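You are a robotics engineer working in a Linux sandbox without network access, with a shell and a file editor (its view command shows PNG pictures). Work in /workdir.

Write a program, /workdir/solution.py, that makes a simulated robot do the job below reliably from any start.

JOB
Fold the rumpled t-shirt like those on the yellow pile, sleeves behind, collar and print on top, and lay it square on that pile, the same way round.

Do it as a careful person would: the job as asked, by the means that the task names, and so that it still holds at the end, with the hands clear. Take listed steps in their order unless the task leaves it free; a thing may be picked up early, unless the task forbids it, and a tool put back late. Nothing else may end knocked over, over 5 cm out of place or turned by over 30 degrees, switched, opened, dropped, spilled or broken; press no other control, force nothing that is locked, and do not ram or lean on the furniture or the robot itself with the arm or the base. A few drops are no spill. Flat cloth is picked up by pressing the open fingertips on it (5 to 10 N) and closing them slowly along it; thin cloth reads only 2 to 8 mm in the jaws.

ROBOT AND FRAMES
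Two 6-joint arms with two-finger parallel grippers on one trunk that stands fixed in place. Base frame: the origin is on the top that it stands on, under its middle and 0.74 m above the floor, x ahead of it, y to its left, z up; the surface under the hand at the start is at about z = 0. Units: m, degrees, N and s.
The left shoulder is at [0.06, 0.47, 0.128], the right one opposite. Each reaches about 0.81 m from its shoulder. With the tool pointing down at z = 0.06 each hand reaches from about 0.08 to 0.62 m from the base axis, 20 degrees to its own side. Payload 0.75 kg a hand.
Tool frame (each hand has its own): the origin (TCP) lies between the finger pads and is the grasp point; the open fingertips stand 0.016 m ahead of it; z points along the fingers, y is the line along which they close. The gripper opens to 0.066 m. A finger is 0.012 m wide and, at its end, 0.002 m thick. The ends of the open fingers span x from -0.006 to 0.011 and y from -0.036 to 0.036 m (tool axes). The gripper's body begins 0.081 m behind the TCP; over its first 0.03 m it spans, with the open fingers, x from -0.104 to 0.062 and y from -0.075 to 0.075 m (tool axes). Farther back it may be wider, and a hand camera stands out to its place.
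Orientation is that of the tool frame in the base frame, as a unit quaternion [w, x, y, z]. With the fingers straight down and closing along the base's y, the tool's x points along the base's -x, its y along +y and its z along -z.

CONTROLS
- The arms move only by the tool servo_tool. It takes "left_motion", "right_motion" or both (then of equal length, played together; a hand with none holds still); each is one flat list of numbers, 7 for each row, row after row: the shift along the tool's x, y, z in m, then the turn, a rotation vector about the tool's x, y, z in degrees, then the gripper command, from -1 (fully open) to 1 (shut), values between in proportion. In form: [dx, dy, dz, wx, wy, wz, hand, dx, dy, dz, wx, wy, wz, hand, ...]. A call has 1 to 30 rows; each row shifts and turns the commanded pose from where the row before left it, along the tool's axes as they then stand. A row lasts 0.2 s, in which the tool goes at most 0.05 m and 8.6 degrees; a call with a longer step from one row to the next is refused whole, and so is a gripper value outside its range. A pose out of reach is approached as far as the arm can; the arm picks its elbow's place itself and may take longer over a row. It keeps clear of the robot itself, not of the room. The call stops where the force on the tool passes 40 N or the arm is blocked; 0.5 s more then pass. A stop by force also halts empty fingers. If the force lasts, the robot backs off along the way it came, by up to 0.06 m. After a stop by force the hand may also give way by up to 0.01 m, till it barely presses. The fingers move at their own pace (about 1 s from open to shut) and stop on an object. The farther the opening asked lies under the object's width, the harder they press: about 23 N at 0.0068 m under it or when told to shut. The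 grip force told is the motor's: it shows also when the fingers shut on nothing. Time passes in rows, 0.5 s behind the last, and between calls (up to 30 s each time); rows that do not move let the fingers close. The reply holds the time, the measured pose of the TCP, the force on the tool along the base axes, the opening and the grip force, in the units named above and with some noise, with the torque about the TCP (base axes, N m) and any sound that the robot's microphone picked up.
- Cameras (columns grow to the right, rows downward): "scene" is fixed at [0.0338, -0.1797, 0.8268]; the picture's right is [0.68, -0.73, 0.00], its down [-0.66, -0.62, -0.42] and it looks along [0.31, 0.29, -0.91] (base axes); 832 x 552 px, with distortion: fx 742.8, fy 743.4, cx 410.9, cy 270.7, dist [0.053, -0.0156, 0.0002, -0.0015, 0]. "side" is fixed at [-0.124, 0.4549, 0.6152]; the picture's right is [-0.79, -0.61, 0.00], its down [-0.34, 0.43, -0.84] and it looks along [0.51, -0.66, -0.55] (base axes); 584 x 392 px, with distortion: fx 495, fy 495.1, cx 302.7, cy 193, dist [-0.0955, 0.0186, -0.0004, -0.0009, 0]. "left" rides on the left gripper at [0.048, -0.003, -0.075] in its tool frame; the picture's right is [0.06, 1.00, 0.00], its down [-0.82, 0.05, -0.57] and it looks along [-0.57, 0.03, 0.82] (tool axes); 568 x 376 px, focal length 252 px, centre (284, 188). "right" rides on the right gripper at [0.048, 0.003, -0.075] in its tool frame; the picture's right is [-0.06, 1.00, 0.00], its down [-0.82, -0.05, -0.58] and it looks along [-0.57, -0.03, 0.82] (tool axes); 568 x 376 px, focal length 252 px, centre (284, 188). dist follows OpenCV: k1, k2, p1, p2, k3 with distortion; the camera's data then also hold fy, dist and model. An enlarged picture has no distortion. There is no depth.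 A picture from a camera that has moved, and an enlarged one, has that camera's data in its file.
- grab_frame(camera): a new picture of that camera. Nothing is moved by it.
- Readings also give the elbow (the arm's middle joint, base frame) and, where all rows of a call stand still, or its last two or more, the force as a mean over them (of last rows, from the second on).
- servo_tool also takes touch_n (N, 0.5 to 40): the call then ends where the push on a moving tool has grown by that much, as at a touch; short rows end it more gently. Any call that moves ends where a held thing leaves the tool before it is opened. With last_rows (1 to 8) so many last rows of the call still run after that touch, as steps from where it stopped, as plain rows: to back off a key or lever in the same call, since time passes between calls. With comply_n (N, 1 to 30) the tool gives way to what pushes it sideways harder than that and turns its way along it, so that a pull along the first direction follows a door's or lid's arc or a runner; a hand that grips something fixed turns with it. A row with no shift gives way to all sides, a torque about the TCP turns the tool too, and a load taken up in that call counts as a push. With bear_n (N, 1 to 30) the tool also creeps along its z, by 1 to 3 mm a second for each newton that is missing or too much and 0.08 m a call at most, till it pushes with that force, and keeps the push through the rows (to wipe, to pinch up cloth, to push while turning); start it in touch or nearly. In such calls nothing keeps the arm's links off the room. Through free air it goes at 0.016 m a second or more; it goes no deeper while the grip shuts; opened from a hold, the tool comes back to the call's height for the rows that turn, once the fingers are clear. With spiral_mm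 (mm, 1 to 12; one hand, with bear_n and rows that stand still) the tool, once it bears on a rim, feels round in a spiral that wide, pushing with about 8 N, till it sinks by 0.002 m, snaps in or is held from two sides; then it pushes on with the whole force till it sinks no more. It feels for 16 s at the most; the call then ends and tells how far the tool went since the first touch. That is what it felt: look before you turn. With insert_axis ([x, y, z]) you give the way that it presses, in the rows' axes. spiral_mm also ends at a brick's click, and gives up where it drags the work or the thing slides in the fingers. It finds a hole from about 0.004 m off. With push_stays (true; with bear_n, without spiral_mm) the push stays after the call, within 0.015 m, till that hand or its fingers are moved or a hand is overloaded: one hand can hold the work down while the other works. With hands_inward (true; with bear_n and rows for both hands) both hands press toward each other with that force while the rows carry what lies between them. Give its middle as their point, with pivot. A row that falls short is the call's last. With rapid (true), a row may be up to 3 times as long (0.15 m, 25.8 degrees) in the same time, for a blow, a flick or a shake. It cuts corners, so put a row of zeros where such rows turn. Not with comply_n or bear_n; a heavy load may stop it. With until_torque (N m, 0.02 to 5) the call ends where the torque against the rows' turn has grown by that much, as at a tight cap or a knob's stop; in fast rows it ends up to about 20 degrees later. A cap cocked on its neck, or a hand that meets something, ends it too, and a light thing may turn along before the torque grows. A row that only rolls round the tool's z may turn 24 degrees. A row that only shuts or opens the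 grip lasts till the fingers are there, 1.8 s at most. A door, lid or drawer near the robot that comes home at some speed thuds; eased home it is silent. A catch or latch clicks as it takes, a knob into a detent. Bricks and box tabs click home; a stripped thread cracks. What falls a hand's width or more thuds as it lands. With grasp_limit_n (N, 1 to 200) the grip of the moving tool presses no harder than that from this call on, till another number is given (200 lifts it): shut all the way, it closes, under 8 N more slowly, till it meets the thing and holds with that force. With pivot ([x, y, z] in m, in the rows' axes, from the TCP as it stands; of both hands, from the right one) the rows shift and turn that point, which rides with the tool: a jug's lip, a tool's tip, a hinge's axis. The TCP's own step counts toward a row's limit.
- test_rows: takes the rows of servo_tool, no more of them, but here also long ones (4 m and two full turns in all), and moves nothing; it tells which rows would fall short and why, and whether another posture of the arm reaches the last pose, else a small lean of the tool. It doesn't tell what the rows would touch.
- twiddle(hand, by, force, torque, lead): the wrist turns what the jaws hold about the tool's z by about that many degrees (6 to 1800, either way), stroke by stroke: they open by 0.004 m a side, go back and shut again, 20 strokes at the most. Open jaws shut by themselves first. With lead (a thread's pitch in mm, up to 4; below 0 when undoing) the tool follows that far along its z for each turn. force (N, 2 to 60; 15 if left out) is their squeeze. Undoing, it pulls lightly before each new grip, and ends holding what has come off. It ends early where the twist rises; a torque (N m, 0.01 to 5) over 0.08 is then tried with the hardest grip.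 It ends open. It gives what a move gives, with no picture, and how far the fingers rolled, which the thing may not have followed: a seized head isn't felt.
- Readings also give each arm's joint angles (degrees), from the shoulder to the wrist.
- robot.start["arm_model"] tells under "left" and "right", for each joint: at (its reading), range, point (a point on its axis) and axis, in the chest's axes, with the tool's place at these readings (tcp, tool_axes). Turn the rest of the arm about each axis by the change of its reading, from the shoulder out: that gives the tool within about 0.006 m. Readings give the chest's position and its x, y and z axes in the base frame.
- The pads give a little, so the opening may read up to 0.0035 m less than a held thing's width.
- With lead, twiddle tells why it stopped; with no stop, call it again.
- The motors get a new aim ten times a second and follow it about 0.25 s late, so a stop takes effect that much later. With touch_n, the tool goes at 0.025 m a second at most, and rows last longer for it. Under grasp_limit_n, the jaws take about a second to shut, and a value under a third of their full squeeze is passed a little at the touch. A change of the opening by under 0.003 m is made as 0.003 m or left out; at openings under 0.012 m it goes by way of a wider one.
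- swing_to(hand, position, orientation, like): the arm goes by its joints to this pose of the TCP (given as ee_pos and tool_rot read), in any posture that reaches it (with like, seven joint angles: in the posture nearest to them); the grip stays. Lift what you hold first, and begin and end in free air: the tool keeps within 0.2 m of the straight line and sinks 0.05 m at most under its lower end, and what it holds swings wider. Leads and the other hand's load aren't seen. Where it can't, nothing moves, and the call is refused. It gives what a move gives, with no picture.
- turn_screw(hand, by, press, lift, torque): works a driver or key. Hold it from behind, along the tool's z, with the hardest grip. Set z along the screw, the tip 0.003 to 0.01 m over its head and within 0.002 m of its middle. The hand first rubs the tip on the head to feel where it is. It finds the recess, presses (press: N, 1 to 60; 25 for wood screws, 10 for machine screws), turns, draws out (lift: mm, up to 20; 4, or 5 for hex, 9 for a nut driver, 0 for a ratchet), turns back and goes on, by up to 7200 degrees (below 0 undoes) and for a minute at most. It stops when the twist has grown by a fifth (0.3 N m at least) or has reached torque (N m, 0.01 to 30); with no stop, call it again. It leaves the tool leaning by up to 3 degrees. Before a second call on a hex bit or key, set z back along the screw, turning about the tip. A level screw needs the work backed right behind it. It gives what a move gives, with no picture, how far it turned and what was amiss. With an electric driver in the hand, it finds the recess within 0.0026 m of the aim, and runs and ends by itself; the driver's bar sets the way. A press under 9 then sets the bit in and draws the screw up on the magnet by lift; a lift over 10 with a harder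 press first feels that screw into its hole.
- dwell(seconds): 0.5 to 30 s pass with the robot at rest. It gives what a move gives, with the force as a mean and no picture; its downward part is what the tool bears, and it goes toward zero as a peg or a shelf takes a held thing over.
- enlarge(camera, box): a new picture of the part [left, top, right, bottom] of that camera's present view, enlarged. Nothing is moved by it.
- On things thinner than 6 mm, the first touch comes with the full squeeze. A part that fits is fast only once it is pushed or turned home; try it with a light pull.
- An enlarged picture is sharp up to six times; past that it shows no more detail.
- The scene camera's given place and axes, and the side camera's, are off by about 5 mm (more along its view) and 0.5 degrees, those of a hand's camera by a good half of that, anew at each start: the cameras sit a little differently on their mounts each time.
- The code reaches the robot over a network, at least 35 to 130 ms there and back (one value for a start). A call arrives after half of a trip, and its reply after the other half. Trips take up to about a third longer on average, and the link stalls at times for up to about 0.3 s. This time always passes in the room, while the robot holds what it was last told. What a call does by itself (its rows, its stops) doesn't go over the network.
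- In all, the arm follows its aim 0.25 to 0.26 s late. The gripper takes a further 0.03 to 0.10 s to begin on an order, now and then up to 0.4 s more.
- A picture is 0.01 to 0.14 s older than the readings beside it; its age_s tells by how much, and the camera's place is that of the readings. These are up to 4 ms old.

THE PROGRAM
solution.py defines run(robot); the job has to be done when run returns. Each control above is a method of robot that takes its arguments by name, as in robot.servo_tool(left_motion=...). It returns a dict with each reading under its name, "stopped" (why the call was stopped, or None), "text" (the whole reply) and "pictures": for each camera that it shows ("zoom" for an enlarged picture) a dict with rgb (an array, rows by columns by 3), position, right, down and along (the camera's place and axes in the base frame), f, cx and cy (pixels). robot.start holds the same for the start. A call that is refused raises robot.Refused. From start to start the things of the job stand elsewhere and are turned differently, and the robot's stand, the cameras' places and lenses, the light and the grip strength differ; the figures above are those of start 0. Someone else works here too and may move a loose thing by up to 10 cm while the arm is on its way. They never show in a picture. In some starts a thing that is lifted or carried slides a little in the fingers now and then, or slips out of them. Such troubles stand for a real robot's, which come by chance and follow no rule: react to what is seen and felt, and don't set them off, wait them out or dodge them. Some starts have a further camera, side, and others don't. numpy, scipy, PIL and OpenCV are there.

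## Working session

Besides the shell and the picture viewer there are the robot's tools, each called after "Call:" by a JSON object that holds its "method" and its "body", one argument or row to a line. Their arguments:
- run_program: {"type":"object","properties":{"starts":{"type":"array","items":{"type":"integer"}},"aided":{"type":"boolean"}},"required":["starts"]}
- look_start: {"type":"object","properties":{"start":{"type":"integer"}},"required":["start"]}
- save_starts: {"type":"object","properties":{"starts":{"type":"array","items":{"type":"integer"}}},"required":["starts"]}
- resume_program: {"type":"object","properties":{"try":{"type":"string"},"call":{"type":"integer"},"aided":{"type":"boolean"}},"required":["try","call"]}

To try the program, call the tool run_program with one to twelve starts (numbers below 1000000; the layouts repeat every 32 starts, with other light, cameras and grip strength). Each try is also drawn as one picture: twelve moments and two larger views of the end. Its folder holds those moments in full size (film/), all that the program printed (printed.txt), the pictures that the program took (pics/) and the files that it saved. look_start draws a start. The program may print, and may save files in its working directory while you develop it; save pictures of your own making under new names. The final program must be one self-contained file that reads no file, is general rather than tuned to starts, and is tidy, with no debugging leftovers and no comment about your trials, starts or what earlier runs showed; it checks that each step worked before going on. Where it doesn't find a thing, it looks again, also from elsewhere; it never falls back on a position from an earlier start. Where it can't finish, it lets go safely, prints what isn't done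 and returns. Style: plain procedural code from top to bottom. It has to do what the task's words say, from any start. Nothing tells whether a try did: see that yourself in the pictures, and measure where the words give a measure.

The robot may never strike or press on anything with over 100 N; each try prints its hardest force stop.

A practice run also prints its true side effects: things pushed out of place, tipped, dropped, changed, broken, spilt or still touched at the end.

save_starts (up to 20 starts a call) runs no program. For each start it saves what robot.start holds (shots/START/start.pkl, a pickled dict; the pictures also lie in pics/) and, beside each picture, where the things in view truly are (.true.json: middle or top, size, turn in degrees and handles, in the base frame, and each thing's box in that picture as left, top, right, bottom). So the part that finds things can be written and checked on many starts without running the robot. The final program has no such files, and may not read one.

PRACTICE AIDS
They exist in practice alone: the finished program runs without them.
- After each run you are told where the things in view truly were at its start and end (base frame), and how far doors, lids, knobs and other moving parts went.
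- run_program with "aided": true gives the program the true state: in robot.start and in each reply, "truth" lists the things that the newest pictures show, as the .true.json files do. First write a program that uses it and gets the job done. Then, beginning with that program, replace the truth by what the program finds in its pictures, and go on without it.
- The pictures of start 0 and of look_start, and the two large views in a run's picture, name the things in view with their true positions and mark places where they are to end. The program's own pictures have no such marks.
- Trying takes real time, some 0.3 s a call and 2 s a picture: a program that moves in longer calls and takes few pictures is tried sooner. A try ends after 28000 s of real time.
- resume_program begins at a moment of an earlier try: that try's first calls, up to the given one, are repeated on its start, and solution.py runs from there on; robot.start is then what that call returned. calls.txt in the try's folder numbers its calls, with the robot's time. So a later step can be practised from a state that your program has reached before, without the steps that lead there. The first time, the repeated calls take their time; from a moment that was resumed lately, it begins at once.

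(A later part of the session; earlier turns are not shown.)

```bash
cd /workdir; cat src/b_pile.py src/c_spread.py
```

```text
# ---------------------------------------------------------------- the pile

def rectangle(points):
    """Middle, heading (the one nearest to x), length and width of the least box round points."""
    (x, y), _, angle = cv2.minAreaRect((1000 * points[:, :2]).astype(np.float32))
    heading = (angle + 45) % 90 - 45
    return {"middle": np.array([x, y, 0]) / 1000, "heading": heading,
            "length": np.ptp(points @ unit(heading)), "width": np.ptp(points @ unit(heading + 90))}


def view_from_above(bot, middle, level):
    """Maps the yellow, printed thing under a place with the right hand's camera."""
    move(bot, {"right": goal(at_height(middle - [0.035, 0, 0], 0.33), tool(0, 20, 180), FULL_OPENING)}, stride=0.048)
    points = grid(middle[0] - 0.22, middle[0] + 0.22, middle[1] - 0.22, middle[1] + 0.22, level)
    colours, inside = hand_view(bot, "right", points)
    dev_image(bot, "above", colours * (0.4 + 0.6 * inside[..., None]))  #D
    for mask in patches(cloth_in(colours) & inside):
        if (is_print(colours) & mask).sum() * CELL ** 2 > 0.0005:
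            cut = (ndimage.binary_dilation(mask) & ~inside).sum() * CELL
            return {"points": points, "colours": colours, "mask": mask, "cloth": points[mask] * [1, 1, 0], "cut": cut}
    return None


def find_pile(bot, guesses):
    """Looks down from the guessed places till the whole yellow pile is in view."""
    for middle in guesses:
        for _ in range(3):
            view = view_from_above(bot, middle, PILE_TOP)
            if view is None:
                break
            pile = {**rectangle(view["cloth"]), "top": PILE_TOP, "view": view}
            dev_log("pile", pile["middle"], pile["heading"], pile["length"], pile["width"], view["cut"])  #D
            if np.linalg.norm(pile["middle"] - middle) < 0.02 or view["cut"] < 0.02:
                return pile
            middle = pile["middle"]
    raise Setback("the yellow pile is not to be seen")


PILE_TOP = 0.06
# ---------------------------------------------------------------- spreading the shirt

def cuff_grip(hand, outline, index, inward):
    """Where to take the cuff at a corner of the outline: by its edge if that lies flat, else by its tip."""
    corner = outline[index]
    for way in (1, -1):
        run = outline[(index + way * np.arange(60)) % len(outline)]
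        run = run[:np.argmax(np.linalg.norm(run - corner, axis=1) > 0.062) + 1]
        along = bearing(run[-1] - run[len(run) // 5])
        across = (run - run[-1]) @ unit(along + 90)
        if len(run) > 20 and np.abs(across[len(run) // 5:]).max() < 0.003 and abs(wrap(along - inward)) > 45:
            normal = along + 90 * np.sign(wrap(inward - along))
            point = run[len(run) // 3] - 0.008 * unit(normal)
            return point, level_tool(hand, point, normal + 90 * SIDE[hand])
    point = corner + 0.012 * unit(inward)
    return point, level_tool(hand, point, inward + 90 * SIDE[hand])


def heap_grips(view):
    """Grips at the two ends of the shirt's longest extent, which are likely to be its cuffs."""
    outline = outline_of(view)
    spans = outline[:, None] - outline[None]
    length = np.linalg.norm(spans, axis=-1)
    left, right = np.unravel_index(np.argmax(length * (spans @ unit(105) > 0)), length.shape)
    across = bearing(outline[left] - outline[right])
    return {"left": cuff_grip("left", outline, left, across + 180), "right": cuff_grip("right", outline, right, across)}


def stretched(middle, direction, span, z, yaws=(0, 0)):
    """A station with the left hand toward a bearing from the middle and the right one opposite."""
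    return {hand: goal(np.array([*middle, z]) + SIDE[hand] * span / 2 * unit(direction), tool(yaw))
            for hand, yaw in zip(HANDS, yaws)}


def lifted(bot, z):
    return {hand: goal(at_height(bot["aim"][hand][0], z)) for hand in HANDS}


def lay_sideways(bot):
    """Opens the heap by its cuffs and lays it down a quarter turn on, so that the hands can swap cuffs."""
    for _ in range(5):
        view = look(bot, 0.012)
        if pinch(bot, view, heap_grips(view), 0.05, clearance=0.06):
            break
    else:
        raise Setback("the cuffs could not be pinched")
    carry(bot, lifted(bot, 0.1),
          stretched((0.33, 0.05), 110, 0.3, 0.26, (15, 25)),
          stretched((0.34, 0.04), 120, CUFF_SPAN, 0.31, (20, 30)),
          stretched((0.34, 0.10), 150, 0.40, 0.31, (35, 45)),
          stretched((0.33, 0.16), 168, 0.38, 0.27, (45, 50)),
          stretched((0.335, 0.11), 176, 0.39, 0.15, (45, 50)),
          stretched((0.34, 0.03), 184, 0.40, 0.05, (45, 45)),
          stretched((0.34, 0.01), 185, 0.40, 0.03, (45, 45)))
    release(bot, HANDS)


def lay_face_down(bot, direction):
    """Takes the cuffs, the left hand the one toward a bearing, and draws the shirt out toward the robot."""
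    for attempt in range(5):
        view = look(bot, 0.01)
        grips = {}
        for hand in HANDS:
            outward = direction + 90 - 90 * SIDE[hand]
            point = tip(view["cloth"], outward, 0.01) - (0.008 + 0.003 * attempt) * unit(outward)
            grips[hand] = (point, level_tool(hand, point, direction / 2 - 45))
        if pinch(bot, view, grips, 0.04):
            break
    else:
        raise Setback("the cuffs could not be pinched")
    lane = max(0.03, bot["pile"]["middle"][1] + 0.38)
    turning = [stretched((0.35, 0.03), 25, 0.40, 0.26, (-35, -35)),
               stretched((0.40, lane), 65, CUFF_SPAN, 0.345, (-15, -15)),
               stretched((0.48, lane), 90, CUFF_SPAN, 0.345)]
    laying = [stretched((x, lane), 90, CUFF_SPAN, z) for x, z in
              ((0.59, 0.345), (0.585, 0.30), (0.555, 0.24), (0.45, 0.135), (0.35, 0.06), (0.31, 0.03))]
    carry(bot, lifted(bot, 0.1), *(turning if direction < 45 else []), *laying)
    release(bot, HANDS)


def edge_line(along, across, stations):
    """Slope and intercept of the edge where across is greatest, robustly, over stations of along."""
    edge = [(station, across[near].max()) for station in stations
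            if (near := np.abs(along - station) < CELL).any()]
    if len(edge) < 5:
        raise Setback("the shirt has no straight edge where one should be")
    slope, intercept = stats.theilslopes([value for _, value in edge], [station for station, _ in edge],
                                         method="joint")[:2]
    return slope, intercept


def body_frame(view):
    """The middle of the hem, the bearing from the collar to it and the width of the body there."""
    cloth = view["cloth"]
    hem, heading = tip(cloth, 0, 0.1), 0.0
    for _ in range(4):
        out, side = (cloth - hem) @ unit(heading), (cloth - hem) @ unit(heading + 90)
        slope, end = edge_line(side, out, np.arange(-0.07, 0.071, 0.01))
        stations = end - np.arange(0.02, 0.125, 0.01)
        left, right = edge_line(out, side, stations), edge_line(out, -side, stations)
        left_edge, right_edge = np.polyval(left, end - 0.04), -np.polyval(right, end - 0.04)
        hem = hem + end * unit(heading) + (left_edge + right_edge) / 2 * unit(heading + 90)
        heading += np.degrees(np.arctan((left[0] - right[0]) / 4 - slope / 2))
    return {"hem": hem, "heading": heading, "width": left_edge - right_edge}


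def on_shirt(body, up, side):
    """The point so far from the hem toward the collar and so far to the left of the middle line."""
    return body["hem"] - up * unit(body["heading"]) + side * unit(body["heading"] + 90)


def shirt_coordinates(body, points):
    offsets = points - body["hem"]
    return -offsets @ unit(body["heading"]), offsets @ unit(body["heading"] + 90)


def shoulder_seam(view, body, side):
    """How far from the hem the turned-back collar end lies on the body: the first dark line across it."""
    up, across = shirt_coordinates(body, view["cloth"])
    crease = up[np.abs(across - side) < 0.01].max()
    ups, sides = np.arange(crease - 0.15, crease - 0.02, 0.001), np.arange(-0.022, 0.023, 0.0015)
    darkness = np.zeros(len(ups))
    for slope in np.arange(0.1, 0.81, 0.07):
        points = on_shirt(body, (ups[:, None] + slope * sides)[..., None], side + np.sign(side) * sides[:, None])
        shade = np.log(top_view(view["camera"], points + 0.006 * UP)[0][..., :2].sum(-1) + 10)
        ridges = np.sort(ndimage.gaussian_filter1d(shade, 3, axis=0) - shade, axis=1)
        darkness = np.maximum(darkness, ridges[:, 5:-5].mean(1))
    if darkness.max() < 0.015:
        raise Setback("the collar is not to be seen")
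    return ups[np.argmax(darkness > np.clip(0.25 * darkness.max(), 0.012, 0.02))] + 0.003


def turn_collar_out(bot):
    """The collar end falls back over the body as the shirt is laid; takes it by the shoulders and turns it out."""
    for _ in range(4):
        view = look(bot)
        body = body_frame(view)
        grips, ends = {}, {}
        for hand in HANDS:
            side, yaw = SHOULDER_POINT[1] * SIDE[hand], body["heading"] + 85 * SIDE[hand]
            point = on_shirt(body, shoulder_seam(view, body, side) + 0.007, side)
            end = on_shirt(body, SHOULDER_POINT[0] + 0.008, side)
            grips[hand], ends[hand] = (point, level_tool(hand, point, yaw)), (end, level_tool(hand, end, yaw))
        dev_log("body", body)  #D
        dev_marks(bot, view, [grips[hand][0] for hand in HANDS])  #D
        offsets = hover(bot, view, grips, spread=0.06)
        if offsets:
            break
    else:
        raise Setback("the shoulders could not be found")
    points = {hand: grips[hand][0] + (offsets[hand] + bot["offset"][hand]) / 2 for hand in HANDS}
    # The fingers are shut a little lower each time, so that they catch the top layer without the body.
    descend(bot, points, 0.022, 0.034)
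    empty = list(HANDS)
    for _ in range(7):
        move(bot, {hand: goal(opening=0.0) for hand in empty})
        dev_pinch(bot, {hand: points[hand] for hand in empty})  #D
        empty = [hand for hand in empty if not holds(bot, hand)]
        if not empty:
            break
        move(bot, {hand: goal(opening=0.034) for hand in empty})
        move(bot, {hand: goal(bot["aim"][hand][0] - 0.003 * UP) for hand in empty})
    else:
        raise Setback("the shoulders could not be pinched")
    fold_over(bot, ends, 0.075)
```

```bash
cd /workdir; cat src/d_fold.py src/e_lay.py src/z_run.py src/dev_hooks.py; cat mk.sh sheet.py hi.py
```

```text
# ---------------------------------------------------------------- folding

def follow(body, old, new):
    """The body's frame moved along with the part of the outline that two maps share."""
    nearness = np.exp(-0.5 * (ndimage.distance_transform_edt(~(new["mask"] ^ ndimage.binary_erosion(new["mask"]))) / 2) ** 2)
    nearness = np.pad(nearness, 60).astype(np.float32)
    outline, best = outline_of(old) - body["hem"], (-1, None, None)
    for turn in sorted(np.arange(-20, 20.1, 1.0), key=abs):
        turned = Rotation.from_euler("z", turn, degrees=True).apply(outline) + body["hem"]
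        cells = np.round((turned - new["points"][0, 0])[:, :2] / CELL).astype(int)
        corner = cells.min(0)
        stamp = np.zeros(np.ptp(cells, axis=0) + 1, np.float32)
        stamp[tuple((cells - corner).T)] = 1 / len(cells)
        _, score, _, (column, row) = cv2.minMaxLoc(cv2.matchTemplate(nearness, stamp, cv2.TM_CCORR))
        if score > best[0] + 0.01:
            best = (score, turn, CELL * np.append(np.array([row, column]) - 60 - corner, 0))
    dev_log("follow", *best)  #D
    if best[0] < 0.3:
        raise Setback("the shirt has lost its shape")
    return {**body, "hem": body["hem"] + best[2], "heading": body["heading"] + best[1]}


def flat_shirt(bot):
    """Checks that the shirt lies flat and face down; returns the map and the body's frame."""
    view = look(bot)
    body = body_frame(view)
    up, side = shirt_coordinates(body, view["cloth"])
    body["length"] = up[np.abs(side) < 0.08].max()
    dev_log("flat", body, side.min(), side.max())  #D
    return view, body


def fold_hem_corner(bot, hand, view, body, attempt):
    up, side = shirt_coordinates(body, view["cloth"])
    corner = np.argmax(SIDE[hand] * side - 1.5 * up)
    grip_up, grip_side = up[corner] + 0.014, SIDE[hand] * side[corner] - 0.002 - 0.003 * attempt
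    point = on_shirt(body, grip_up, SIDE[hand] * grip_side)
    if not pinch(bot, view, {hand: (point, level_tool(hand, point, body["heading"]))}, 0.026):
        return False
    end = on_shirt(body, 0.014, SIDE[hand] * (HEM_WIDTH + 0.015 - BODY_WIDTH / 2))
    fold_over(bot, {hand: (end, tool(body["heading"], 25, body["heading"] + 90 * SIDE[hand]))}, 0.04, steps=8)
    return True


def fold_sleeve(bot, hand, view, body, attempt):
    outward = body["heading"] + 90 * SIDE[hand]
    point = tip(view["cloth"], outward, 0.012) - (0.002 + 0.004 * attempt) * unit(outward)
    if not pinch(bot, view, {hand: (point, level_tool(hand, point, body["heading"]))}, 0.026):
        return False
    up, side = shirt_coordinates(body, point)
    end = on_shirt(body, min(up, 0.29), SIDE[hand] * (CHEST_WIDTH + 0.015) - side)
    fold_over(bot, {hand: (end, tool(body["heading"]))}, 0.08, end_z=0.032)
    return True


HEM_WIDTH = 0.155
CHEST_WIDTH = 0.168


def fold_sides(bot, view, body):
    """Folds the hem's corners and then the sleeves in over the back."""
    for fold in ORDER:
        for hand in HANDS:
            for attempt in range(4):
                done = fold(bot, hand, view, body, attempt)
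                old, view = view, look(bot)
                body = follow(body, old, view)
                if done:
                    break
            else:
                raise Setback("a side could not be pinched")
    up, side = shirt_coordinates(body, view["cloth"])  #D
    dev_log("strip", *[[side[np.abs(up - u) < 0.005].max(), side[np.abs(up - u) < 0.005].min()] for u in (0.02, 0.1, 0.2, 0.3)], up.min(), up.max())  #D
    return view, body


ORDER = (fold_hem_corner, fold_sleeve)


def fold_in_half(bot, view, body):
    """Takes the hem in both hands and lays it on the shoulders."""
    for attempt in range(4):
        up, side = shirt_coordinates(body, view["cloth"])
        grips, ends = {}, {}
        for hand in HANDS:
            across = SIDE[hand] * ((SIDE[hand] * side[up < 0.03]).max() - 0.02)
            point = on_shirt(body, up[np.abs(side - across) < 0.008].min() - 0.002 + 0.003 * attempt, across)
            yaw = body["heading"] + 88 * SIDE[hand]
            grips[hand] = (point, level_tool(hand, point, yaw, 22))
            ends[hand] = (on_shirt(body, 0.325, across), tilt(tool(yaw, 22, yaw + 180), 15, body["heading"]))
        if pinch(bot, view, grips, 0.032):
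            fold_over(bot, ends, 0.12, end_z=0.04, steps=14)
            return
        old, view = view, look(bot)
        body = follow(body, old, view)
    raise Setback("the hem could not be pinched")


# ---------------------------------------------------------------- laying it on the pile

def measure_pile(bot):
    """Finds the pile again and looks closely at its two near corners."""
    pile = find_pile(bot, [bot["pile"]["middle"], *PILE_GUESSES])
    seen, corners = {}, {}
    for hand in HANDS:
        seen[hand] = (pile["middle"] - pile["length"] / 2 * unit(pile["heading"])
                      + SIDE[hand] * pile["width"] / 2 * unit(pile["heading"] + 90))
        above = at_height(seen[hand] + [0.03, -0.01 * SIDE[hand], 0], pile["top"] + 0.06)
        outward = above - SHOULDER["right"]
        above[:2] += max(0.17 - np.hypot(*outward[:2]), 0) * unit(bearing(outward))[:2]
        move(bot, {"right": goal(above + 0.05 * UP, tool(0, 15, 180))}, {"right": goal(above)})
        offset = find_offset(bot, "right", pile["view"], seen[hand], np.zeros(3))
        if offset is None:
            raise Setback("the pile's corners are not to be seen")
        corners[hand] = seen[hand] + offset
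    move(bot, {"right": goal(above + 0.1 * UP)})
    edge = corners["left"] - corners["right"]
    heading = bearing(edge) - 90
    middle = (corners["left"] + corners["right"]) / 2 + pile["length"] / 2 * unit(heading)
    bot["pile"] = {**pile, "middle": middle, "heading": heading, "width": np.linalg.norm(edge)}
    dev_log("pile fine", bot["pile"], "top est", 0.385 - 0.325 * np.linalg.norm(edge) / pile["width"])  #D


def take_by_the_fold(bot):
    """Pinches the two far corners of the folded shirt; returns the bearing of its fold's normal."""
    for attempt in range(4):
        view = look(bot, 0.012)
        box = rectangle(view["cloth"])
        out = (view["cloth"] - box["middle"]) @ unit(box["heading"])
        side = (view["cloth"] - box["middle"]) @ unit(box["heading"] + 90)
        slope, end = edge_line(side, out, np.arange(-0.06, 0.061, 0.01))
        heading = box["heading"] - np.degrees(np.arctan(slope))
        grips = {}
        for hand, yaw, lean in (("left", -90, 40), ("right", -88, 30)):
            across = SIDE[hand] * ((SIDE[hand] * side[np.abs(out - end + 0.02) < 0.012]).max() - 0.014)
            point = (box["middle"] + (end + slope * across - 0.006 - 0.003 * attempt) * unit(box["heading"])
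                     + across * unit(box["heading"] + 90))
            grips[hand] = (point, level_tool(hand, point, heading + yaw, lean))
        dev_log("packet", box, heading)  #D
        dev_marks(bot, view, [grips[hand][0] for hand in HANDS])  #D
        if pinch(bot, view, grips, 0.04, clearance=0.055):
            return grips["left"][0] - grips["right"][0]
    raise Setback("the folded shirt could not be pinched")


def lay_on_pile(bot):
    """Lifts the folded shirt by its fold and draws it onto the pile from the far side, print up."""
    line = take_by_the_fold(bot)
    pile, span = bot["pile"], np.linalg.norm(line)
    apart = bot["offset"]["left"] - bot["offset"]["right"]

    def hold(left, heading, leans):
        return {"left": goal(left, tool(heading - 90, leans[0], heading - 90)),
                "right": goal(left - apart + span * unit(heading - 90), tool(heading - 88, leans[1], heading + 90))}

    start, heading = bot["aim"]["left"][0], bearing(line) - 90
    carry(bot, *[hold(at_height(start, z) - back * unit(heading), heading, (40, 30))
                 for back, z in ((0.005, 0.08), (0.04, 0.16), (0.06, 0.24), (0.04, 0.30))], stride=0.025)
    corner = (pile["middle"] + apart - (pile["length"] / 2 - 0.02) * unit(pile["heading"])
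              + span / 2 * unit(pile["heading"] + 90))
    stations = []
    for beyond, height in ((0.2, 0.23), (0.195, 0.19), (0.15, 0.155), (0.10, 0.12), (0.06, 0.09), (0.025, 0.055), (0, 0.03)):
        # Where the left arm falls short, the shirt comes in at a slant and is swung straight on the way.
        for slant in np.arange(0, 60, 0.5):
            left = at_height(corner + beyond * unit(pile["heading"] + slant), pile["top"] + height)
            if np.linalg.norm(left - SHOULDER["left"]) < 0.795:
                break
        dev_log("station", left, slant)  #D
        stations.append(hold(left, pile["heading"] + slant / 2, (45, 10)))
    carry(bot, stations[0], stride=0.025)
    dev_rep(bot, "over")  #D
    carry(bot, *stations[1:], stride=0.02)
    dev_rep(bot, "laid")  #D
    release(bot, HANDS)


PILE_GUESSES = [np.array([x, y, 0]) for x, y in ((0.29, -0.32), (0.4, -0.25), (0.3, -0.45))]


def begin(robot):
    bot = {"robot": robot, "reading": robot.start, "cameras": list(robot.start["pictures"]),
           "offset": {hand: np.zeros(3) for hand in HANDS}, "looks": {hand: 0 for hand in HANDS}}
    bot["aim"] = {hand: (position(bot, hand), orientation(bot, hand), FULL_OPENING) for hand in HANDS}
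    return bot


def run(robot):
    global ORDER
    bot = begin(robot)
    if dev_layout(bot) in (3, 14, 27): ORDER = ORDER[::-1]
    bot["pile"] = find_pile(bot, PILE_GUESSES)
    lay_sideways(bot)
    lay_face_down(bot, 0)
    turn_collar_out(bot)
    view, body = flat_shirt(bot)
    view, body = fold_sides(bot, view, body)
    fold_in_half(bot, view, body)
    park(bot)
    measure_pile(bot)
    lay_on_pile(bot)
    park(bot)
    view_from_above(bot, bot["pile"]["view"]["cloth"].mean(0), 0.075)
    dev_log("END", DEV["truth"])


# ======== development hooks
import pickle
DEV = {"n": 0, "k": 0, "truth": None}
def dev_fmt(v):
    if isinstance(v, np.ndarray): return str(np.round(v, 4).tolist())
    if isinstance(v, (float, np.floating)): return f"{v:.4f}"
    if isinstance(v, dict): return "{" + " ".join(f"{k}={dev_fmt(x)}" for k, x in v.items() if k not in ("view", "camera")) + "}"
    if isinstance(v, (list, tuple)): return "[" + " ".join(dev_fmt(x) for x in v) + "]"
    return str(v)
def dev_log(*a):
    with open("log.txt", "a") as f: print(f"#{DEV['n']}", *[dev_fmt(x) for x in a], file=f)
def dev_call(bot, reply):
    DEV["n"] += 1
    t = [t for t in reply.get("truth") or [] if t["name"] == "yellow t-shirt"]
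    if t: DEV["truth"] = t[0]
    head = reply["text"].split("clock")[0].strip()
    if "left_ee_pos" in reply and (head or reply["stopped"]): dev_log("NOTE", reply["stopped"], head[:300].replace("\n", " | "))
def dev_rep(bot, tag):
    r = bot["reading"]
    dev_log(tag, f"t={r['clock']}", *[f"{h[0]}: p={r[h+'_ee_pos']} e={dev_fmt(position(bot,h)-bot['aim'][h][0])} F={r[h+'_wrist_force']} gap={r[h+'_finger_gap']};" for h in HANDS])
def dev_pinch(bot, pts):
    r = bot["reading"]
    dev_log("pinch", f"t={r['clock']}", *[f"{h[0]}: p={r[h+'_ee_pos']} miss={dev_fmt((position(bot,h)-p)[:2])} Fz={r[h+'_wrist_force'][2]} gap={r[h+'_finger_gap']};" for h, p in pts.items()])
def dev_image(bot, tag, im):
    DEV["k"] += 1
    cv2.imwrite(f"d{DEV['k']:02d}_{DEV['n']:03d}_{tag}.png", np.ascontiguousarray(np.clip(im, 0, 255).astype(np.uint8)[::-1, ::-1, ::-1]))
def dev_draw(view, pts=()):
    im = view["colours"].copy()
    im[view["mask"] ^ ndimage.binary_erosion(view["mask"])] = (255, 0, 255)
    for p in pts:
        i, j = np.round((p[:2] - view["points"][0, 0, :2]) / CELL).astype(int)
        cv2.circle(im, (int(j), int(i)), 2, (255, 0, 0), -1)
    return im[:, 100:]
def dev_view(bot, view):
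    t = DEV["truth"]
    dev_log("look", f"t={bot['reading']['clock']}", "err", bot["offset"], *(["own", t["own_corners"], "neck", t["neck"], t["lies_open"], t["top_z"]] if t else []))
    dev_image(bot, "look", dev_draw(view))
    with open(f"state_{DEV['n']:03d}.pkl", "wb") as f:
        pickle.dump({k: ({a: b for a, b in v.items() if a != "view"} if k == "pile" else v) for k, v in bot.items() if k not in ("robot", "reading")}, f)
def dev_marks(bot, view, pts): dev_image(bot, "marks", dev_draw(view, pts))
def dev_match(bot, hand, colours, inside, mapped, best, score, shift, point, expected):
    im = colours * (0.4 + 0.6 * inside[..., None]); n = im.shape[0]
    m = mapped[best[0]:best[0] + n, best[1]:best[1] + n]
    im[m ^ ndimage.binary_erosion(m, border_value=1)] = (255, 0, 255)
    cv2.circle(im, (int(n // 2 + shift[1] / CELL), int(n // 2 + shift[0] / CELL)), 1, (255, 0, 0), -1)
    dev_log("match", hand, point[:2], "shift", shift, "total", shift + expected[:2], "score", float(score))
    dev_image(bot, "match_" + hand[0], cv2.resize(im, (240, 240), interpolation=cv2.INTER_NEAREST))

IDX={(0.236,0.052):12,(0.321,0.117):13,(0.227,0.099):19,(0.276,0.049):5,(0.261,0.073):4,(0.337,0.16):2,(0.362,0.06):0,(0.313,0.099):6,(0.292,0.055):9,(0.257,0.069):10,(0.274,0.03):21,(0.293,0.101):11,(0.271,0.097):15}

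def dev_layout(bot):
    t = [t for t in bot["robot"].start["truth"] if t["name"] == "yellow t-shirt"][0]["centre"]
    return IDX[min(IDX, key=lambda k: np.hypot(k[0] - t[0], k[1] - t[1]))]
#!/bin/bash
# mk.sh [extra files]: development build; mk.sh final: clean build
cd /workdir/src
if [ "$1" = final ]; then cat [a-z]_*.py | grep -v '#D$' > ../solution.py
else cat [a-z]_*.py dev_hooks.py "$@" > ../solution.py; fi
cd ..; python3 -m py_compile solution.py; date
#!/usr/bin/env python3
# sheet.py run regex height [starts...] : one row of dev images per start
import sys,glob,re,cv2,numpy as np
run,pat,H=sys.argv[1],sys.argv[2],int(sys.argv[3])
if run=='last': run=sorted(glob.glob('runs/*'))[-1].split('/')[1][:3]
ds=sorted(glob.glob(f'runs/{run}_*'),key=lambda d:int(d.split('start')[1]))
if sys.argv[4:]: ds=[d for d in ds if d.split('start')[1] in sys.argv[4:]]
W=1900;rows=[];cur=[]
for d in ds:
    ims=[]
    for f in sorted(glob.glob(d+'/d*.png')):
        if not re.search(pat,f.split('/')[-1]): continue
        im=cv2.imread(f);im=cv2.resize(im,(int(im.shape[1]*H/im.shape[0]),H),interpolation=cv2.INTER_AREA if H<im.shape[0] else cv2.INTER_CUBIC)
        cv2.putText(im,d.split('start')[1]+':'+f.split('/')[-1][1:-4],(2,12),0,.42,(255,255,255),1);ims.append(im)
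    if cur and sum(i.shape[1] for i in cur+ims)>W: rows.append(cur);cur=[]
    for im in ims:
        if sum(i.shape[1] for i in cur)+im.shape[1]>W: rows.append(cur);cur=[]
        cur.append(im)
rows.append(cur);rows=[np.hstack(r) for r in rows if r];w=max(r.shape[1] for r in rows)
cv2.imwrite('v/a.png',np.vstack([np.pad(r,((0,2),(0,w-r.shape[1]),(0,0))) for r in rows]))
#!/usr/bin/env python3
# hi.py res cols box file... : sharp top views of scene pictures
import sys
from util import *
res,cols,bx=float(sys.argv[1]),int(sys.argv[2]),eval(sys.argv[3]);ims=[]
for f in sys.argv[4:]:
    im=topview(loadpic(f),*bx,res,.005).copy();cv2.putText(im,f.split('/')[1]+' '+f.split('/')[-1][:3],(2,14),0,.5,(255,255,255),1);ims.append(im)
while len(ims)%cols: ims.append(ims[0]*0)
save('v/a.png',np.vstack([np.hstack(ims[i:i+cols]) for i in range(0,len(ims),cols)]))
```

```bash
cd /workdir; ./sheet.py last 'look|marks' 150; for d in runs/023_*; do echo == $d; grep -E "NOTE|pinch|flat|strip" $d/log.txt | cut -c1-260 | tail -14; done | head -c 14000
```

```text
== runs/023_start1
#12 pinch t=12.1 l: p=[0.3008, 0.1853, 0.0176] miss=[0.0012, -0.0028] Fz=13.1 gap=0.003; r: p=[0.3413, -0.014, 0.0168] miss=[-0.0031, 0.0047] Fz=10.8 gap=0.0022;
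#25 pinch t=33.0 l: p=[0.5565, 0.0201, 0.0234] miss=[-0.0001, -0.0039] Fz=7.5 gap=0.0019; r: p=[0.1355, 0.0087, 0.0166] miss=[0.0042, 0.0015] Fz=10.5 gap=0.0026;
#37 pinch t=54.6 l: p=[0.3625, 0.1372, 0.026] miss=[0.0005, 0.0002] Fz=5.2 gap=0.0019; r: p=[0.4295, -0.0185, 0.0289] miss=[0.0005, 0.0005] Fz=5.4 gap=0.0;
#40 pinch t=57.8 r: p=[0.4291, -0.0187, 0.0266] miss=[0.0001, 0.0003] Fz=5.1 gap=0.0;
#43 pinch t=61.7 r: p=[0.428, -0.0204, 0.0186] miss=[-0.001, -0.0014] Fz=0.6 gap=0.0;
#46 pinch t=69.5 r: p=[0.4278, -0.0198, 0.0177] miss=[-0.0012, -0.0008] Fz=2.5 gap=0.0041;
#51 flat {hem=[0.3259, 0.1527, 0.0] heading=47.1661 width=0.2108 length=0.2711} -0.1481 0.1180
#57 pinch t=90.5 l: p=[0.3044, 0.2439, 0.0185] miss=[0.0025, -0.0025] Fz=19.1 gap=0.0078;
#69 pinch t=105.6 r: p=[0.3979, 0.0783, 0.0205] miss=[-0.0001, 0.0042] Fz=10.7 gap=0.0022;
#80 pinch t=125.2 l: p=[0.2042, 0.1313, 0.0175] miss=[0.0037, -0.0028] Fz=9.8 gap=0.0041;
#91 pinch t=140.2 r: p=[0.2601, -0.1117, 0.0181] miss=[-0.0013, 0.0036] Fz=11.1 gap=0.0041;
== runs/023_start14
#11 pinch t=12.3 l: p=[0.2933, 0.2357, 0.0179] miss=[0.0002, -0.0007] Fz=10.7 gap=0.0034; r: p=[0.3555, 0.0268, 0.0193] miss=[-0.0037, 0.0049] Fz=11.6 gap=0.0019;
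#24 pinch t=38.4 l: p=[0.5147, 0.0246, 0.0147] miss=[0.0011, -0.0069] Fz=10.8 gap=0.0034; r: p=[0.1103, -0.016, 0.0187] miss=[0.0055, 0.0023] Fz=12.1 gap=0.0023;
#36 pinch t=64.7 l: p=[0.3297, 0.1639, 0.0276] miss=[-0.0005, 0.0012] Fz=3.7 gap=0.0; r: p=[0.3635, -0.0088, 0.0324] miss=[0.0007, -0.0004] Fz=5.2 gap=0.0;
#39 pinch t=72.8 l: p=[0.33, 0.1645, 0.0217] miss=[-0.0002, 0.0018] Fz=1.7 gap=0.0019; r: p=[0.362, -0.01, 0.0252] miss=[-0.0008, -0.0016] Fz=1.9 gap=0.0;
#42 pinch t=80.5 r: p=[0.3613, -0.0104, 0.0223] miss=[-0.0015, -0.002] Fz=2.1 gap=0.0027;
#47 flat {hem=[0.4863, 0.0883, 0.0] heading=12.5539 width=0.2868 length=0.3518} -0.2336 0.1793
#53 pinch t=96.3 l: p=[0.4367, 0.2434, 0.016] miss=[0.0029, -0.0026] Fz=10.4 gap=0.0011;
#64 pinch t=111.4 r: p=[0.5036, -0.0172, 0.0216] miss=[-0.0003, 0.0051] Fz=11.3 gap=0.0;
#74 pinch t=125.5 r: p=[0.5007, -0.0162, 0.0215] miss=[0.0005, 0.0052] Fz=8.3 gap=0.0023;
#85 pinch t=141.2 l: p=[0.2532, 0.2181, 0.0176] miss=[0.0029, -0.004] Fz=12.0 gap=0.003;
#97 pinch t=157.3 r: p=[0.3261, -0.1221, 0.0184] miss=[-0.0001, 0.0058] Fz=14.5 gap=0.0023;
#102 strip [0.0837 -0.0803] [0.0971 -0.0737] [0.0982 -0.0909] [0.0867 -0.0874] -0.0073 0.3512
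#110 pinch t=176.7 l: p=[0.4784, 0.1834, 0.0135] miss=[0.0014, -0.0005] Fz=11.3 gap=0.0011; r: p=[0.5027, 0.0647, 0.0195] miss=[-0.0019, 0.0032] Fz=10.4 gap=0.0019;
== runs/023_start22
#13 pinch t=17.2 l: p=[0.2133, 0.2148, 0.0191] miss=[0.0022, -0.0014] Fz=6.8 gap=0.0043; r: p=[0.3813, 0.0925, 0.0204] miss=[-0.0044, 0.0027] Fz=9.2 gap=0.0018;
#26 pinch t=38.7 l: p=[0.5164, 0.0118, 0.0186] miss=[-0.0088, -0.0095] Fz=15.2 gap=0.0035; r: p=[0.1226, -0.0055, 0.019] miss=[0.0015, -0.0009] Fz=8.0 gap=0.0027;
#38 pinch t=61.0 l: p=[0.339, 0.2069, 0.0274] miss=[-0.0007, 0.0007] Fz=6.0 gap=0.0018; r: p=[0.3642, 0.037, 0.0212] miss=[0.0005, -0.0037] Fz=0.8 gap=0.0021;
#43 flat {hem=[0.5222, 0.1549, 0.0] heading=8.6143 width=0.2932 length=0.3721} -0.2281 0.2170
#49 pinch t=82.2 l: p=[0.4828, 0.2747, 0.018] miss=[0.0003, -0.0052] Fz=12.4 gap=0.0067;
#60 pinch t=97.8 r: p=[0.5278, 0.0236, 0.0241] miss=[-0.0001, 0.0017] Fz=8.8 gap=0.0019;
#70 pinch t=112.5 l: p=[0.2503, 0.3077, 0.0184] miss=[0.0001, -0.0016] Fz=10.1 gap=0.0024;
#81 pinch t=128.8 r: p=[0.3335, -0.0668, 0.0182] miss=[-0.0032, 0.004] Fz=11.6 gap=0.0022;
#86 strip [0.0887 -0.1282] [0.0946 -0.1211] [0.0874 -0.1086] [0.0848 -0.0854] -0.0214 0.3782
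== runs/023_start27
#13 pinch t=12.0 l: p=[0.216, 0.15, 0.018] miss=[0.0015, -0.0019] Fz=11.2 gap=0.0031; r: p=[0.3466, -0.0221, 0.0174] miss=[-0.0042, 0.0041] Fz=13.0 gap=0.0022;
#25 pinch t=31.3 l: p=[0.518, 0.0317, 0.0191] miss=[-0.0027, -0.0051] Fz=9.5 gap=0.0047; r: p=[0.1408, -0.0183, 0.0169] miss=[0.0035, -0.0009] Fz=9.8 gap=0.0022;
#37 pinch t=52.6 l: p=[0.3416, 0.2401, 0.0251] miss=[-0.0002, 0.0004] Fz=6.6 gap=0.0019; r: p=[0.361, 0.0563, 0.0192] miss=[0.0009, -0.0042] Fz=2.1 gap=0.0022;
#42 flat {hem=[0.4907, 0.1739, 0.0] heading=8.2241 width=0.2900 length=0.3615} -0.2228 0.2102
#48 pinch t=67.1 l: p=[0.464, 0.3074, 0.0171] miss=[0.0006, -0.0046] Fz=14.5 gap=0.0025;
#59 pinch t=81.1 r: p=[0.5187, 0.0398, 0.0172] miss=[-0.0012, 0.0003] Fz=8.8 gap=0.0022;
#70 pinch t=96.3 l: p=[0.2425, 0.3327, 0.0181] miss=[0.0041, -0.0037] Fz=21.1 gap=0.0022;
#81 pinch t=111.3 r: p=[0.3091, -0.0615, 0.0175] miss=[-0.0001, 0.0035] Fz=12.5 gap=0.0022;
#86 strip [0.0552 -0.0971] [0.0720 -0.0982] [0.0983 -0.0972] [0.0921 -0.0875] -0.0031 0.3604
== runs/023_start3
#12 pinch t=12.4 l: p=[0.3378, 0.1828, 0.0177] miss=[0.0007, -0.0033] Fz=9.4 gap=0.0033; r: p=[0.3719, -0.011, 0.0179] miss=[-0.0022, 0.0079] Fz=9.7 gap=0.0021;
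#24 pinch t=36.9 l: p=[0.5297, 0.0148, 0.0235] miss=[-0.0035, -0.0052] Fz=10.1 gap=0.0042; r: p=[0.1353, 0.005, 0.0177] miss=[0.002, 0.0034] Fz=10.1 gap=0.0039;
#36 pinch t=58.2 l: p=[0.3313, 0.1678, 0.0263] miss=[-0.0003, -0.0009] Fz=5.1 gap=0.0021; r: p=[0.3622, 0.0164, 0.0285] miss=[0.0001, -0.0005] Fz=1.5 gap=0.0018;
#41 flat {hem=[0.505, 0.1087, 0.0] heading=8.0669 width=0.2865 length=0.3680} -0.2359 0.2011
#47 pinch t=73.7 l: p=[0.4745, 0.244, 0.0169] miss=[0.0011, -0.0041] Fz=12.8 gap=0.0024;
#58 pinch t=88.1 r: p=[0.5129, -0.0071, 0.0208] miss=[0.001, 0.0049] Fz=8.1 gap=0.0024;
#69 pinch t=107.3 l: p=[0.2368, 0.265, 0.0175] miss=[0.003, -0.0068] Fz=22.2 gap=0.0069;
#80 pinch t=127.2 r: p=[0.3248, -0.1088, 0.0182] miss=[-0.0011, 0.0036] Fz=10.5 gap=0.0039;
#85 strip [0.0655 -0.1002] [0.0794 -0.1014] [0.0848 -0.1000] [0.0849 -0.0858] -0.0059 0.3714
== runs/023_start30
#12 pinch t=12.7 l: p=[0.3008, 0.1426, 0.0212] miss=[0.0019, -0.0018] Fz=9.4 gap=0.0014; r: p=[0.3671, -0.0598, 0.0193] miss=[-0.0039, 0.0064] Fz=12.3 gap=0.0018;
#24 pinch t=33.4 l: p=[0.5425, 0.0267, 0.0207] miss=[-0.0065, -0.0086] Fz=14.0 gap=0.0016; r: p=[0.1433, 0.0055, 0.0189] miss=[0.0016, 0.0038] Fz=10.8 gap=0.0028;
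#36 pinch t=54.9 l: p=[0.4204, 0.1342, 0.0225] miss=[-0.0015, 0.0013] Fz=4.3 gap=0.0; r: p=[0.3877, -0.0368, 0.0313] miss=[-0.0012, -0.0001] Fz=4.4 gap=0.0018;
#39 pinch t=62.6 l: p=[0.4201, 0.1342, 0.0202] miss=[-0.0018, 0.0013] Fz=6.2 gap=0.0042;
#44 flat {hem=[0.3252, 0.1355, 0.0] heading=49.9683 width=0.2432 length=0.2587} -0.1566 0.1353
#49 pinch t=83.4 l: p=[0.2844, 0.2486, 0.0196] miss=[0.0019, -0.0014] Fz=11.0 gap=0.0062;
#61 pinch t=99.3 r: p=[0.3631, 0.0448, 0.0198] miss=[-0.002, 0.0049] Fz=11.1 gap=0.0022;
#71 pinch t=114.6 l: p=[0.1767, 0.1599, 0.0215] miss=[0.0018, -0.0015] Fz=13.1 gap=0.0036;
#82 pinch t=130.1 r: p=[0.2766, -0.1534, 0.019] miss=[-0.0003, 0.0045] Fz=13.7 gap=0.0028;
== runs/023_start41
#13 pinch t=12.2 l: p=[0.2574, 0.1488, 0.0188] miss=[0.002, -0.0017] Fz=7.0 gap=0.0033; r: p=[0.3388, -0.0432, 0.0191] miss=[-0.0005, 0.0028] Fz=7.9 gap=0.0018;
#25 pinch t=37.0 l: p=[0.5284, 0.0338, 0.021] miss=[-0.0028, -0.0047] Fz=9.6 gap=0.0035; r: p=[0.1209, -0.0076, 0.0183] miss=[0.0038, 0.001] Fz=9.1 gap=0.0022;
#37 pinch t=57.4 l: p=[0.34, 0.1379, 0.0273] miss=[0.0004, -0.0016] Fz=4.4 gap=0.002; r: p=[0.3659, -0.0186, 0.0278] miss=[-0.0013, -0.0003] Fz=3.5 gap=0.0;
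#40 pinch t=61.3 r: p=[0.365, -0.0192, 0.0241] miss=[-0.0022, -0.0009] Fz=5.4 gap=0.0;
#43 pinch t=64.8 r: p=[0.365, -0.0191, 0.0227] miss=[-0.0022, -0.0008] Fz=5.0 gap=0.002;
#48 flat {hem=[0.5136, 0.0871, 0.0] heading=9.1853 width=0.2945 length=0.3692} -0.2326 0.1874
#54 pinch t=79.7 l: p=[0.4718, 0.2141, 0.0183] miss=[0.0013, -0.0047] Fz=14.0 gap=0.0022;
#65 pinch t=94.2 r: p=[0.5183, -0.0413, 0.021] miss=[-0.0016, 0.004] Fz=10.1 gap=0.0024;
#76 pinch t=109.6 l: p=[0.2841, 0.2115, 0.02] miss=[0.0019, -0.0057] Fz=14.7 gap=0.0029;
#87 pinch t=124.0 r: p=[0.3267, -0.1274, 0.0189] miss=[0.0007, 0.0036] Fz=12.0 gap=0.0022;
#92 strip [0.0831 -0.0883] [0.0971 -0.0892] [0.0976 -0.0977] [0.0861 -0.0873] -0.0035 0.3653
#100 pinch t=142.6 l: p=[0.5136, 0.1567, 0.0202] miss=[0.0008, -0.0018] Fz=9.6 gap=0.0009; r: p=[0.532, 0.0396, 0.0222] miss=[-0.0027, 0.0071] Fz=11.3 gap=0.0022;
== runs/023_start45
#14 pinch t=17.6 l: p=[0.2439, 0.1739, 0.0206] miss=[0.0007, -0.0004] Fz=7.3 gap=0.0026; r: p=[0.4102, 0.0366, 0.0123] miss=[-0.0035, 0.0028] Fz=9.2 gap=0.002;
#25 NOTE stopped in row 3 (left hand): the force on the tool passed its limit at 40 N (the readings are from after the stop); the commanded pose is now the measured one 
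== runs/023_start7
#12 pinch t=14.9 l: p=[0.2675, 0.1142, 0.019] miss=[0.0016, -0.0004] Fz=7.1 gap=0.0045; r: p=[0.3581, -0.0658, 0.0194] miss=[-0.0014, 0.0] Fz=4.9 gap=0.0017;
#23 pinch t=38.1 l: p=[0.5157, 0.0331, 0.0207] miss=[-0.0034, -0.0022] Fz=9.0 gap=0.005; r: p=[0.123, 0.0039, 0.0195] miss=[0.0059, 0.0019] Fz=12.2 gap=0.0034;
#35 pinch t=60.1 l: p=[0.3136, 0.1829, 0.0246] miss=[0.0011, -0.0] Fz=5.1 gap=0.0022; r: p=[0.3226, 0.0297, 0.0222] miss=[-0.001, -0.0014] Fz=6.9 gap=0.0034;
#40 flat {hem=[0.4597, 0.1205, 0.0] heading=9.1235 width=0.2817 length=0.3252} -0.2171 0.2071
#46 pinch t=75.1 l: p=[0.4238, 0.2517, 0.0173] miss=[0.0013, -0.0011] Fz=11.7 gap=0.0022;
#57 pinch t=89.8 r: p=[0.4727, 0.0024, 0.0201] miss=[0.0008, 0.0016] Fz=9.7 gap=0.0022;
#68 pinch t=107.9 l: p=[0.2368, 0.2653, 0.0187] miss=[0.0042, -0.0046] Fz=19.4 gap=0.0025;
#78 pinch t=122.0 r: p=[0.2859, -0.0903, 0.0198] miss=[0.0004, 0.0006] Fz=7.0 gap=0.0022;
#83 strip [0.0821 -0.0834] [0.0730 -0.0914] [0.0972 -0.0954] [0.0815 -0.0853] -0.0017 0.3331
#90 pinch t=139.5 l: p=[0.4642, 0.1972, 0.0187] miss=[-0.0004, -0.0011] Fz=11.1 gap=0.0031; r: p=[0.4931, 0.0915, 0.0268] miss=[-0.0027, 0.0036] Fz=9.6 gap=0.0017;
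```

View /workdir/v/a.png

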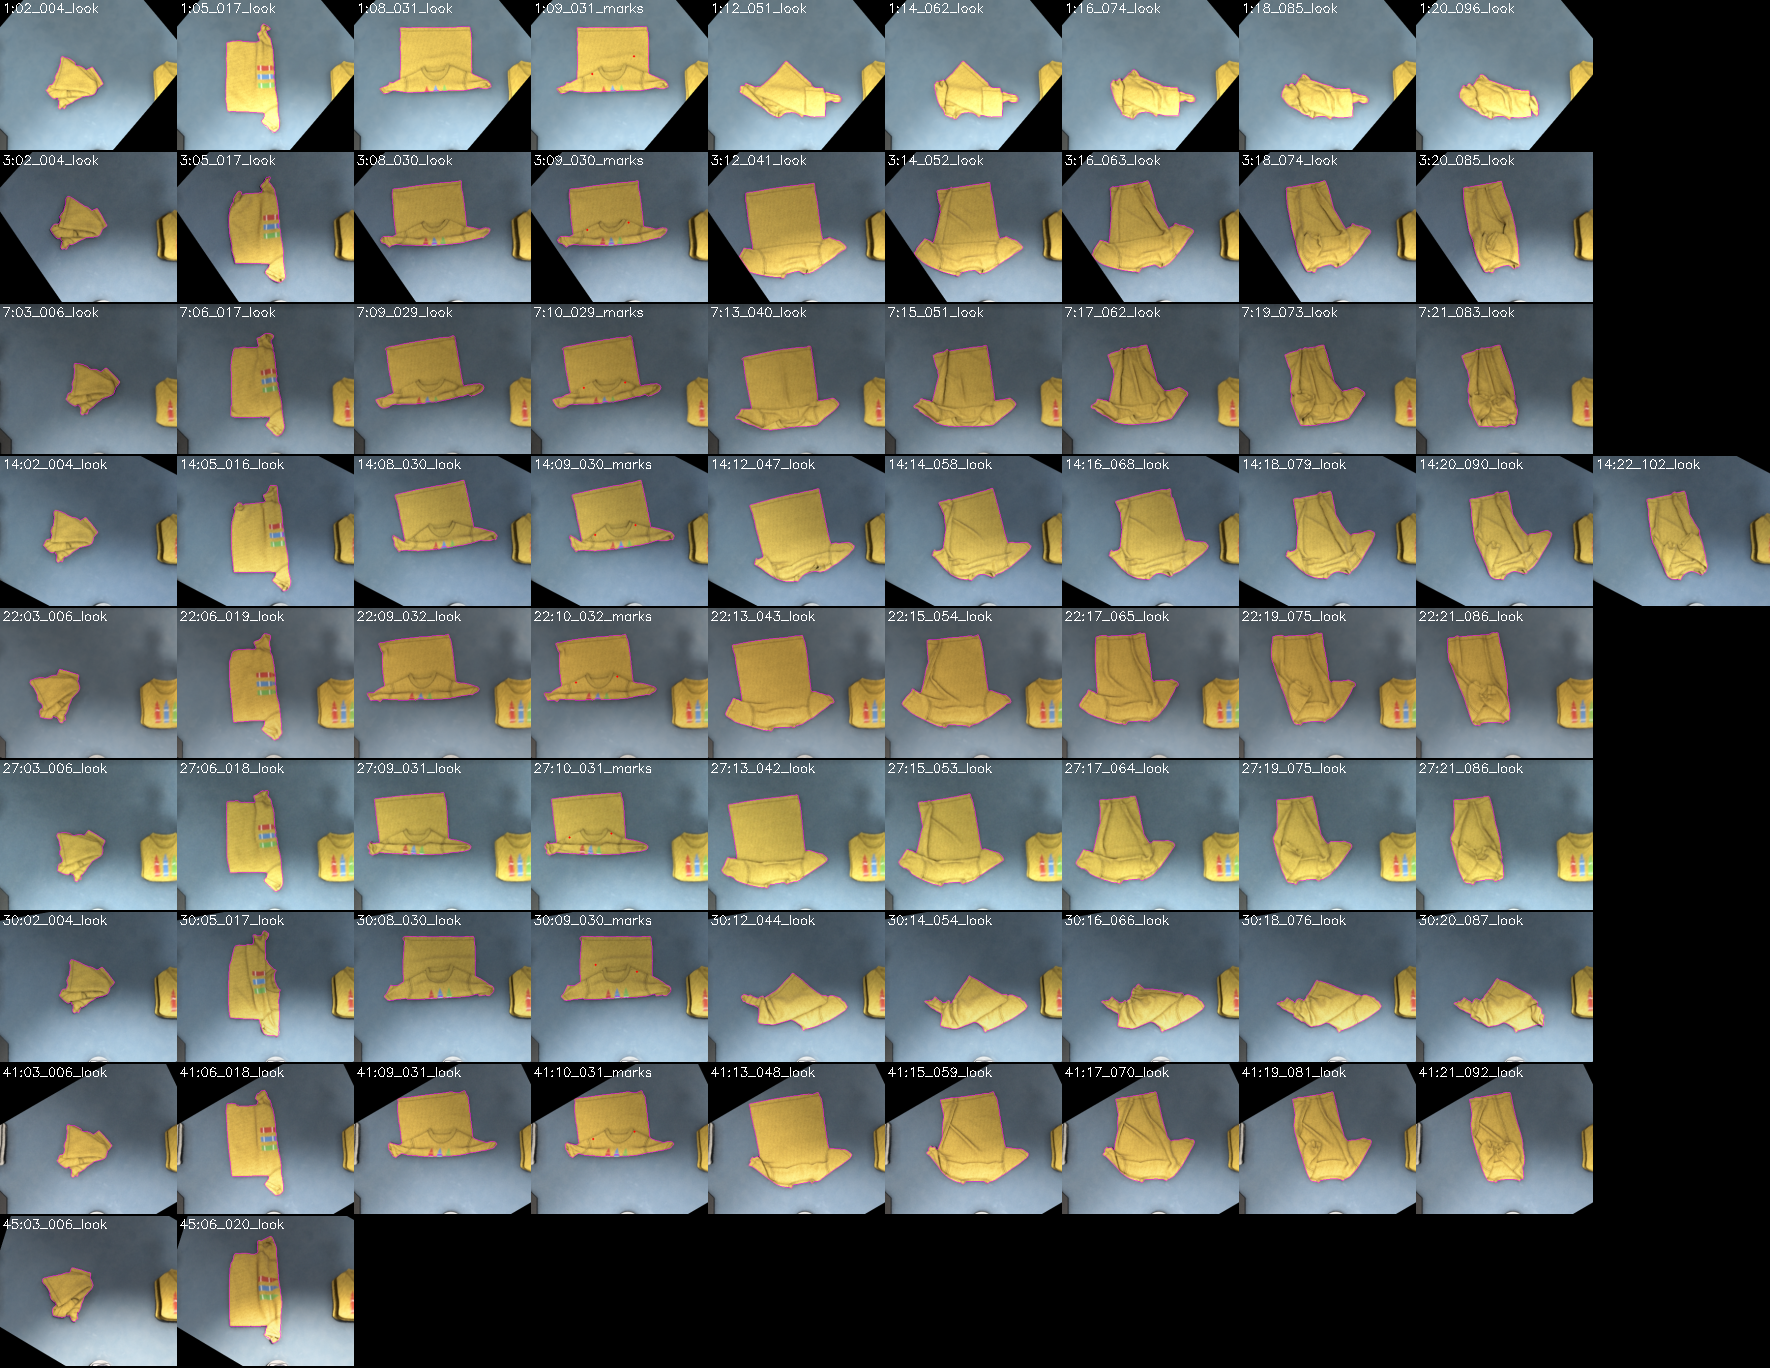

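```bash
cd /workdir; ls runs/023_start3/pics | tr '\n' ' '; F=""; for s in 3 7 14 22 27 41; do F="$F $(ls runs/023_start$s/pics/*scene.png | sed -n 5p)"; done; for s in 3 7 14 22 27 41; do F="$F $(ls runs/023_start$s/pics/*scene.png | tail -1)"; done; echo $F; ./hi.py 0.0017 6 '(0.08,0.58,-0.16,0.36)' $F
```

```text
000_left.json 000_left.png 000_right.json 000_right.png 000_scene.json 000_scene.png 000_side.json 000_side.png 002_right.json 002_right.png 004_scene.json 004_scene.png 006_left.json 006_left.png 007_right.json 007_right.png 020_scene.json 020_scene.png 022_left.json 022_left.png 023_right.json 023_right.png 037_scene.json 037_scene.png 039_left.json 039_left.png 040_right.json 040_right.png 050_scene.json 050_scene.png 052_left.json 052_left.png 063_scene.json 063_scene.png 065_right.json 065_right.png 076_scene.json 076_scene.png 078_left.json 078_left.png 090_scene.json 090_scene.png 092_right.json 092_right.png 103_scene.json 103_scene.png runs/023_start3/pics/050_scene.png runs/023_start7/pics/050_scene.png runs/023_start14/pics/058_scene.png runs/023_start22/pics/053_scene.png runs/023_start27/pics/050_scene.png runs/023_start41/pics/058_scene.png runs/023_start3/pics/103_scene.png runs/023_start7/pics/101_scene.png runs/023_start14/pics/122_scene.png runs/023_start22/pics/105_scene.png runs/023_start27/pics/102_scene.png runs/023_start41/pics/110_scene.png
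```

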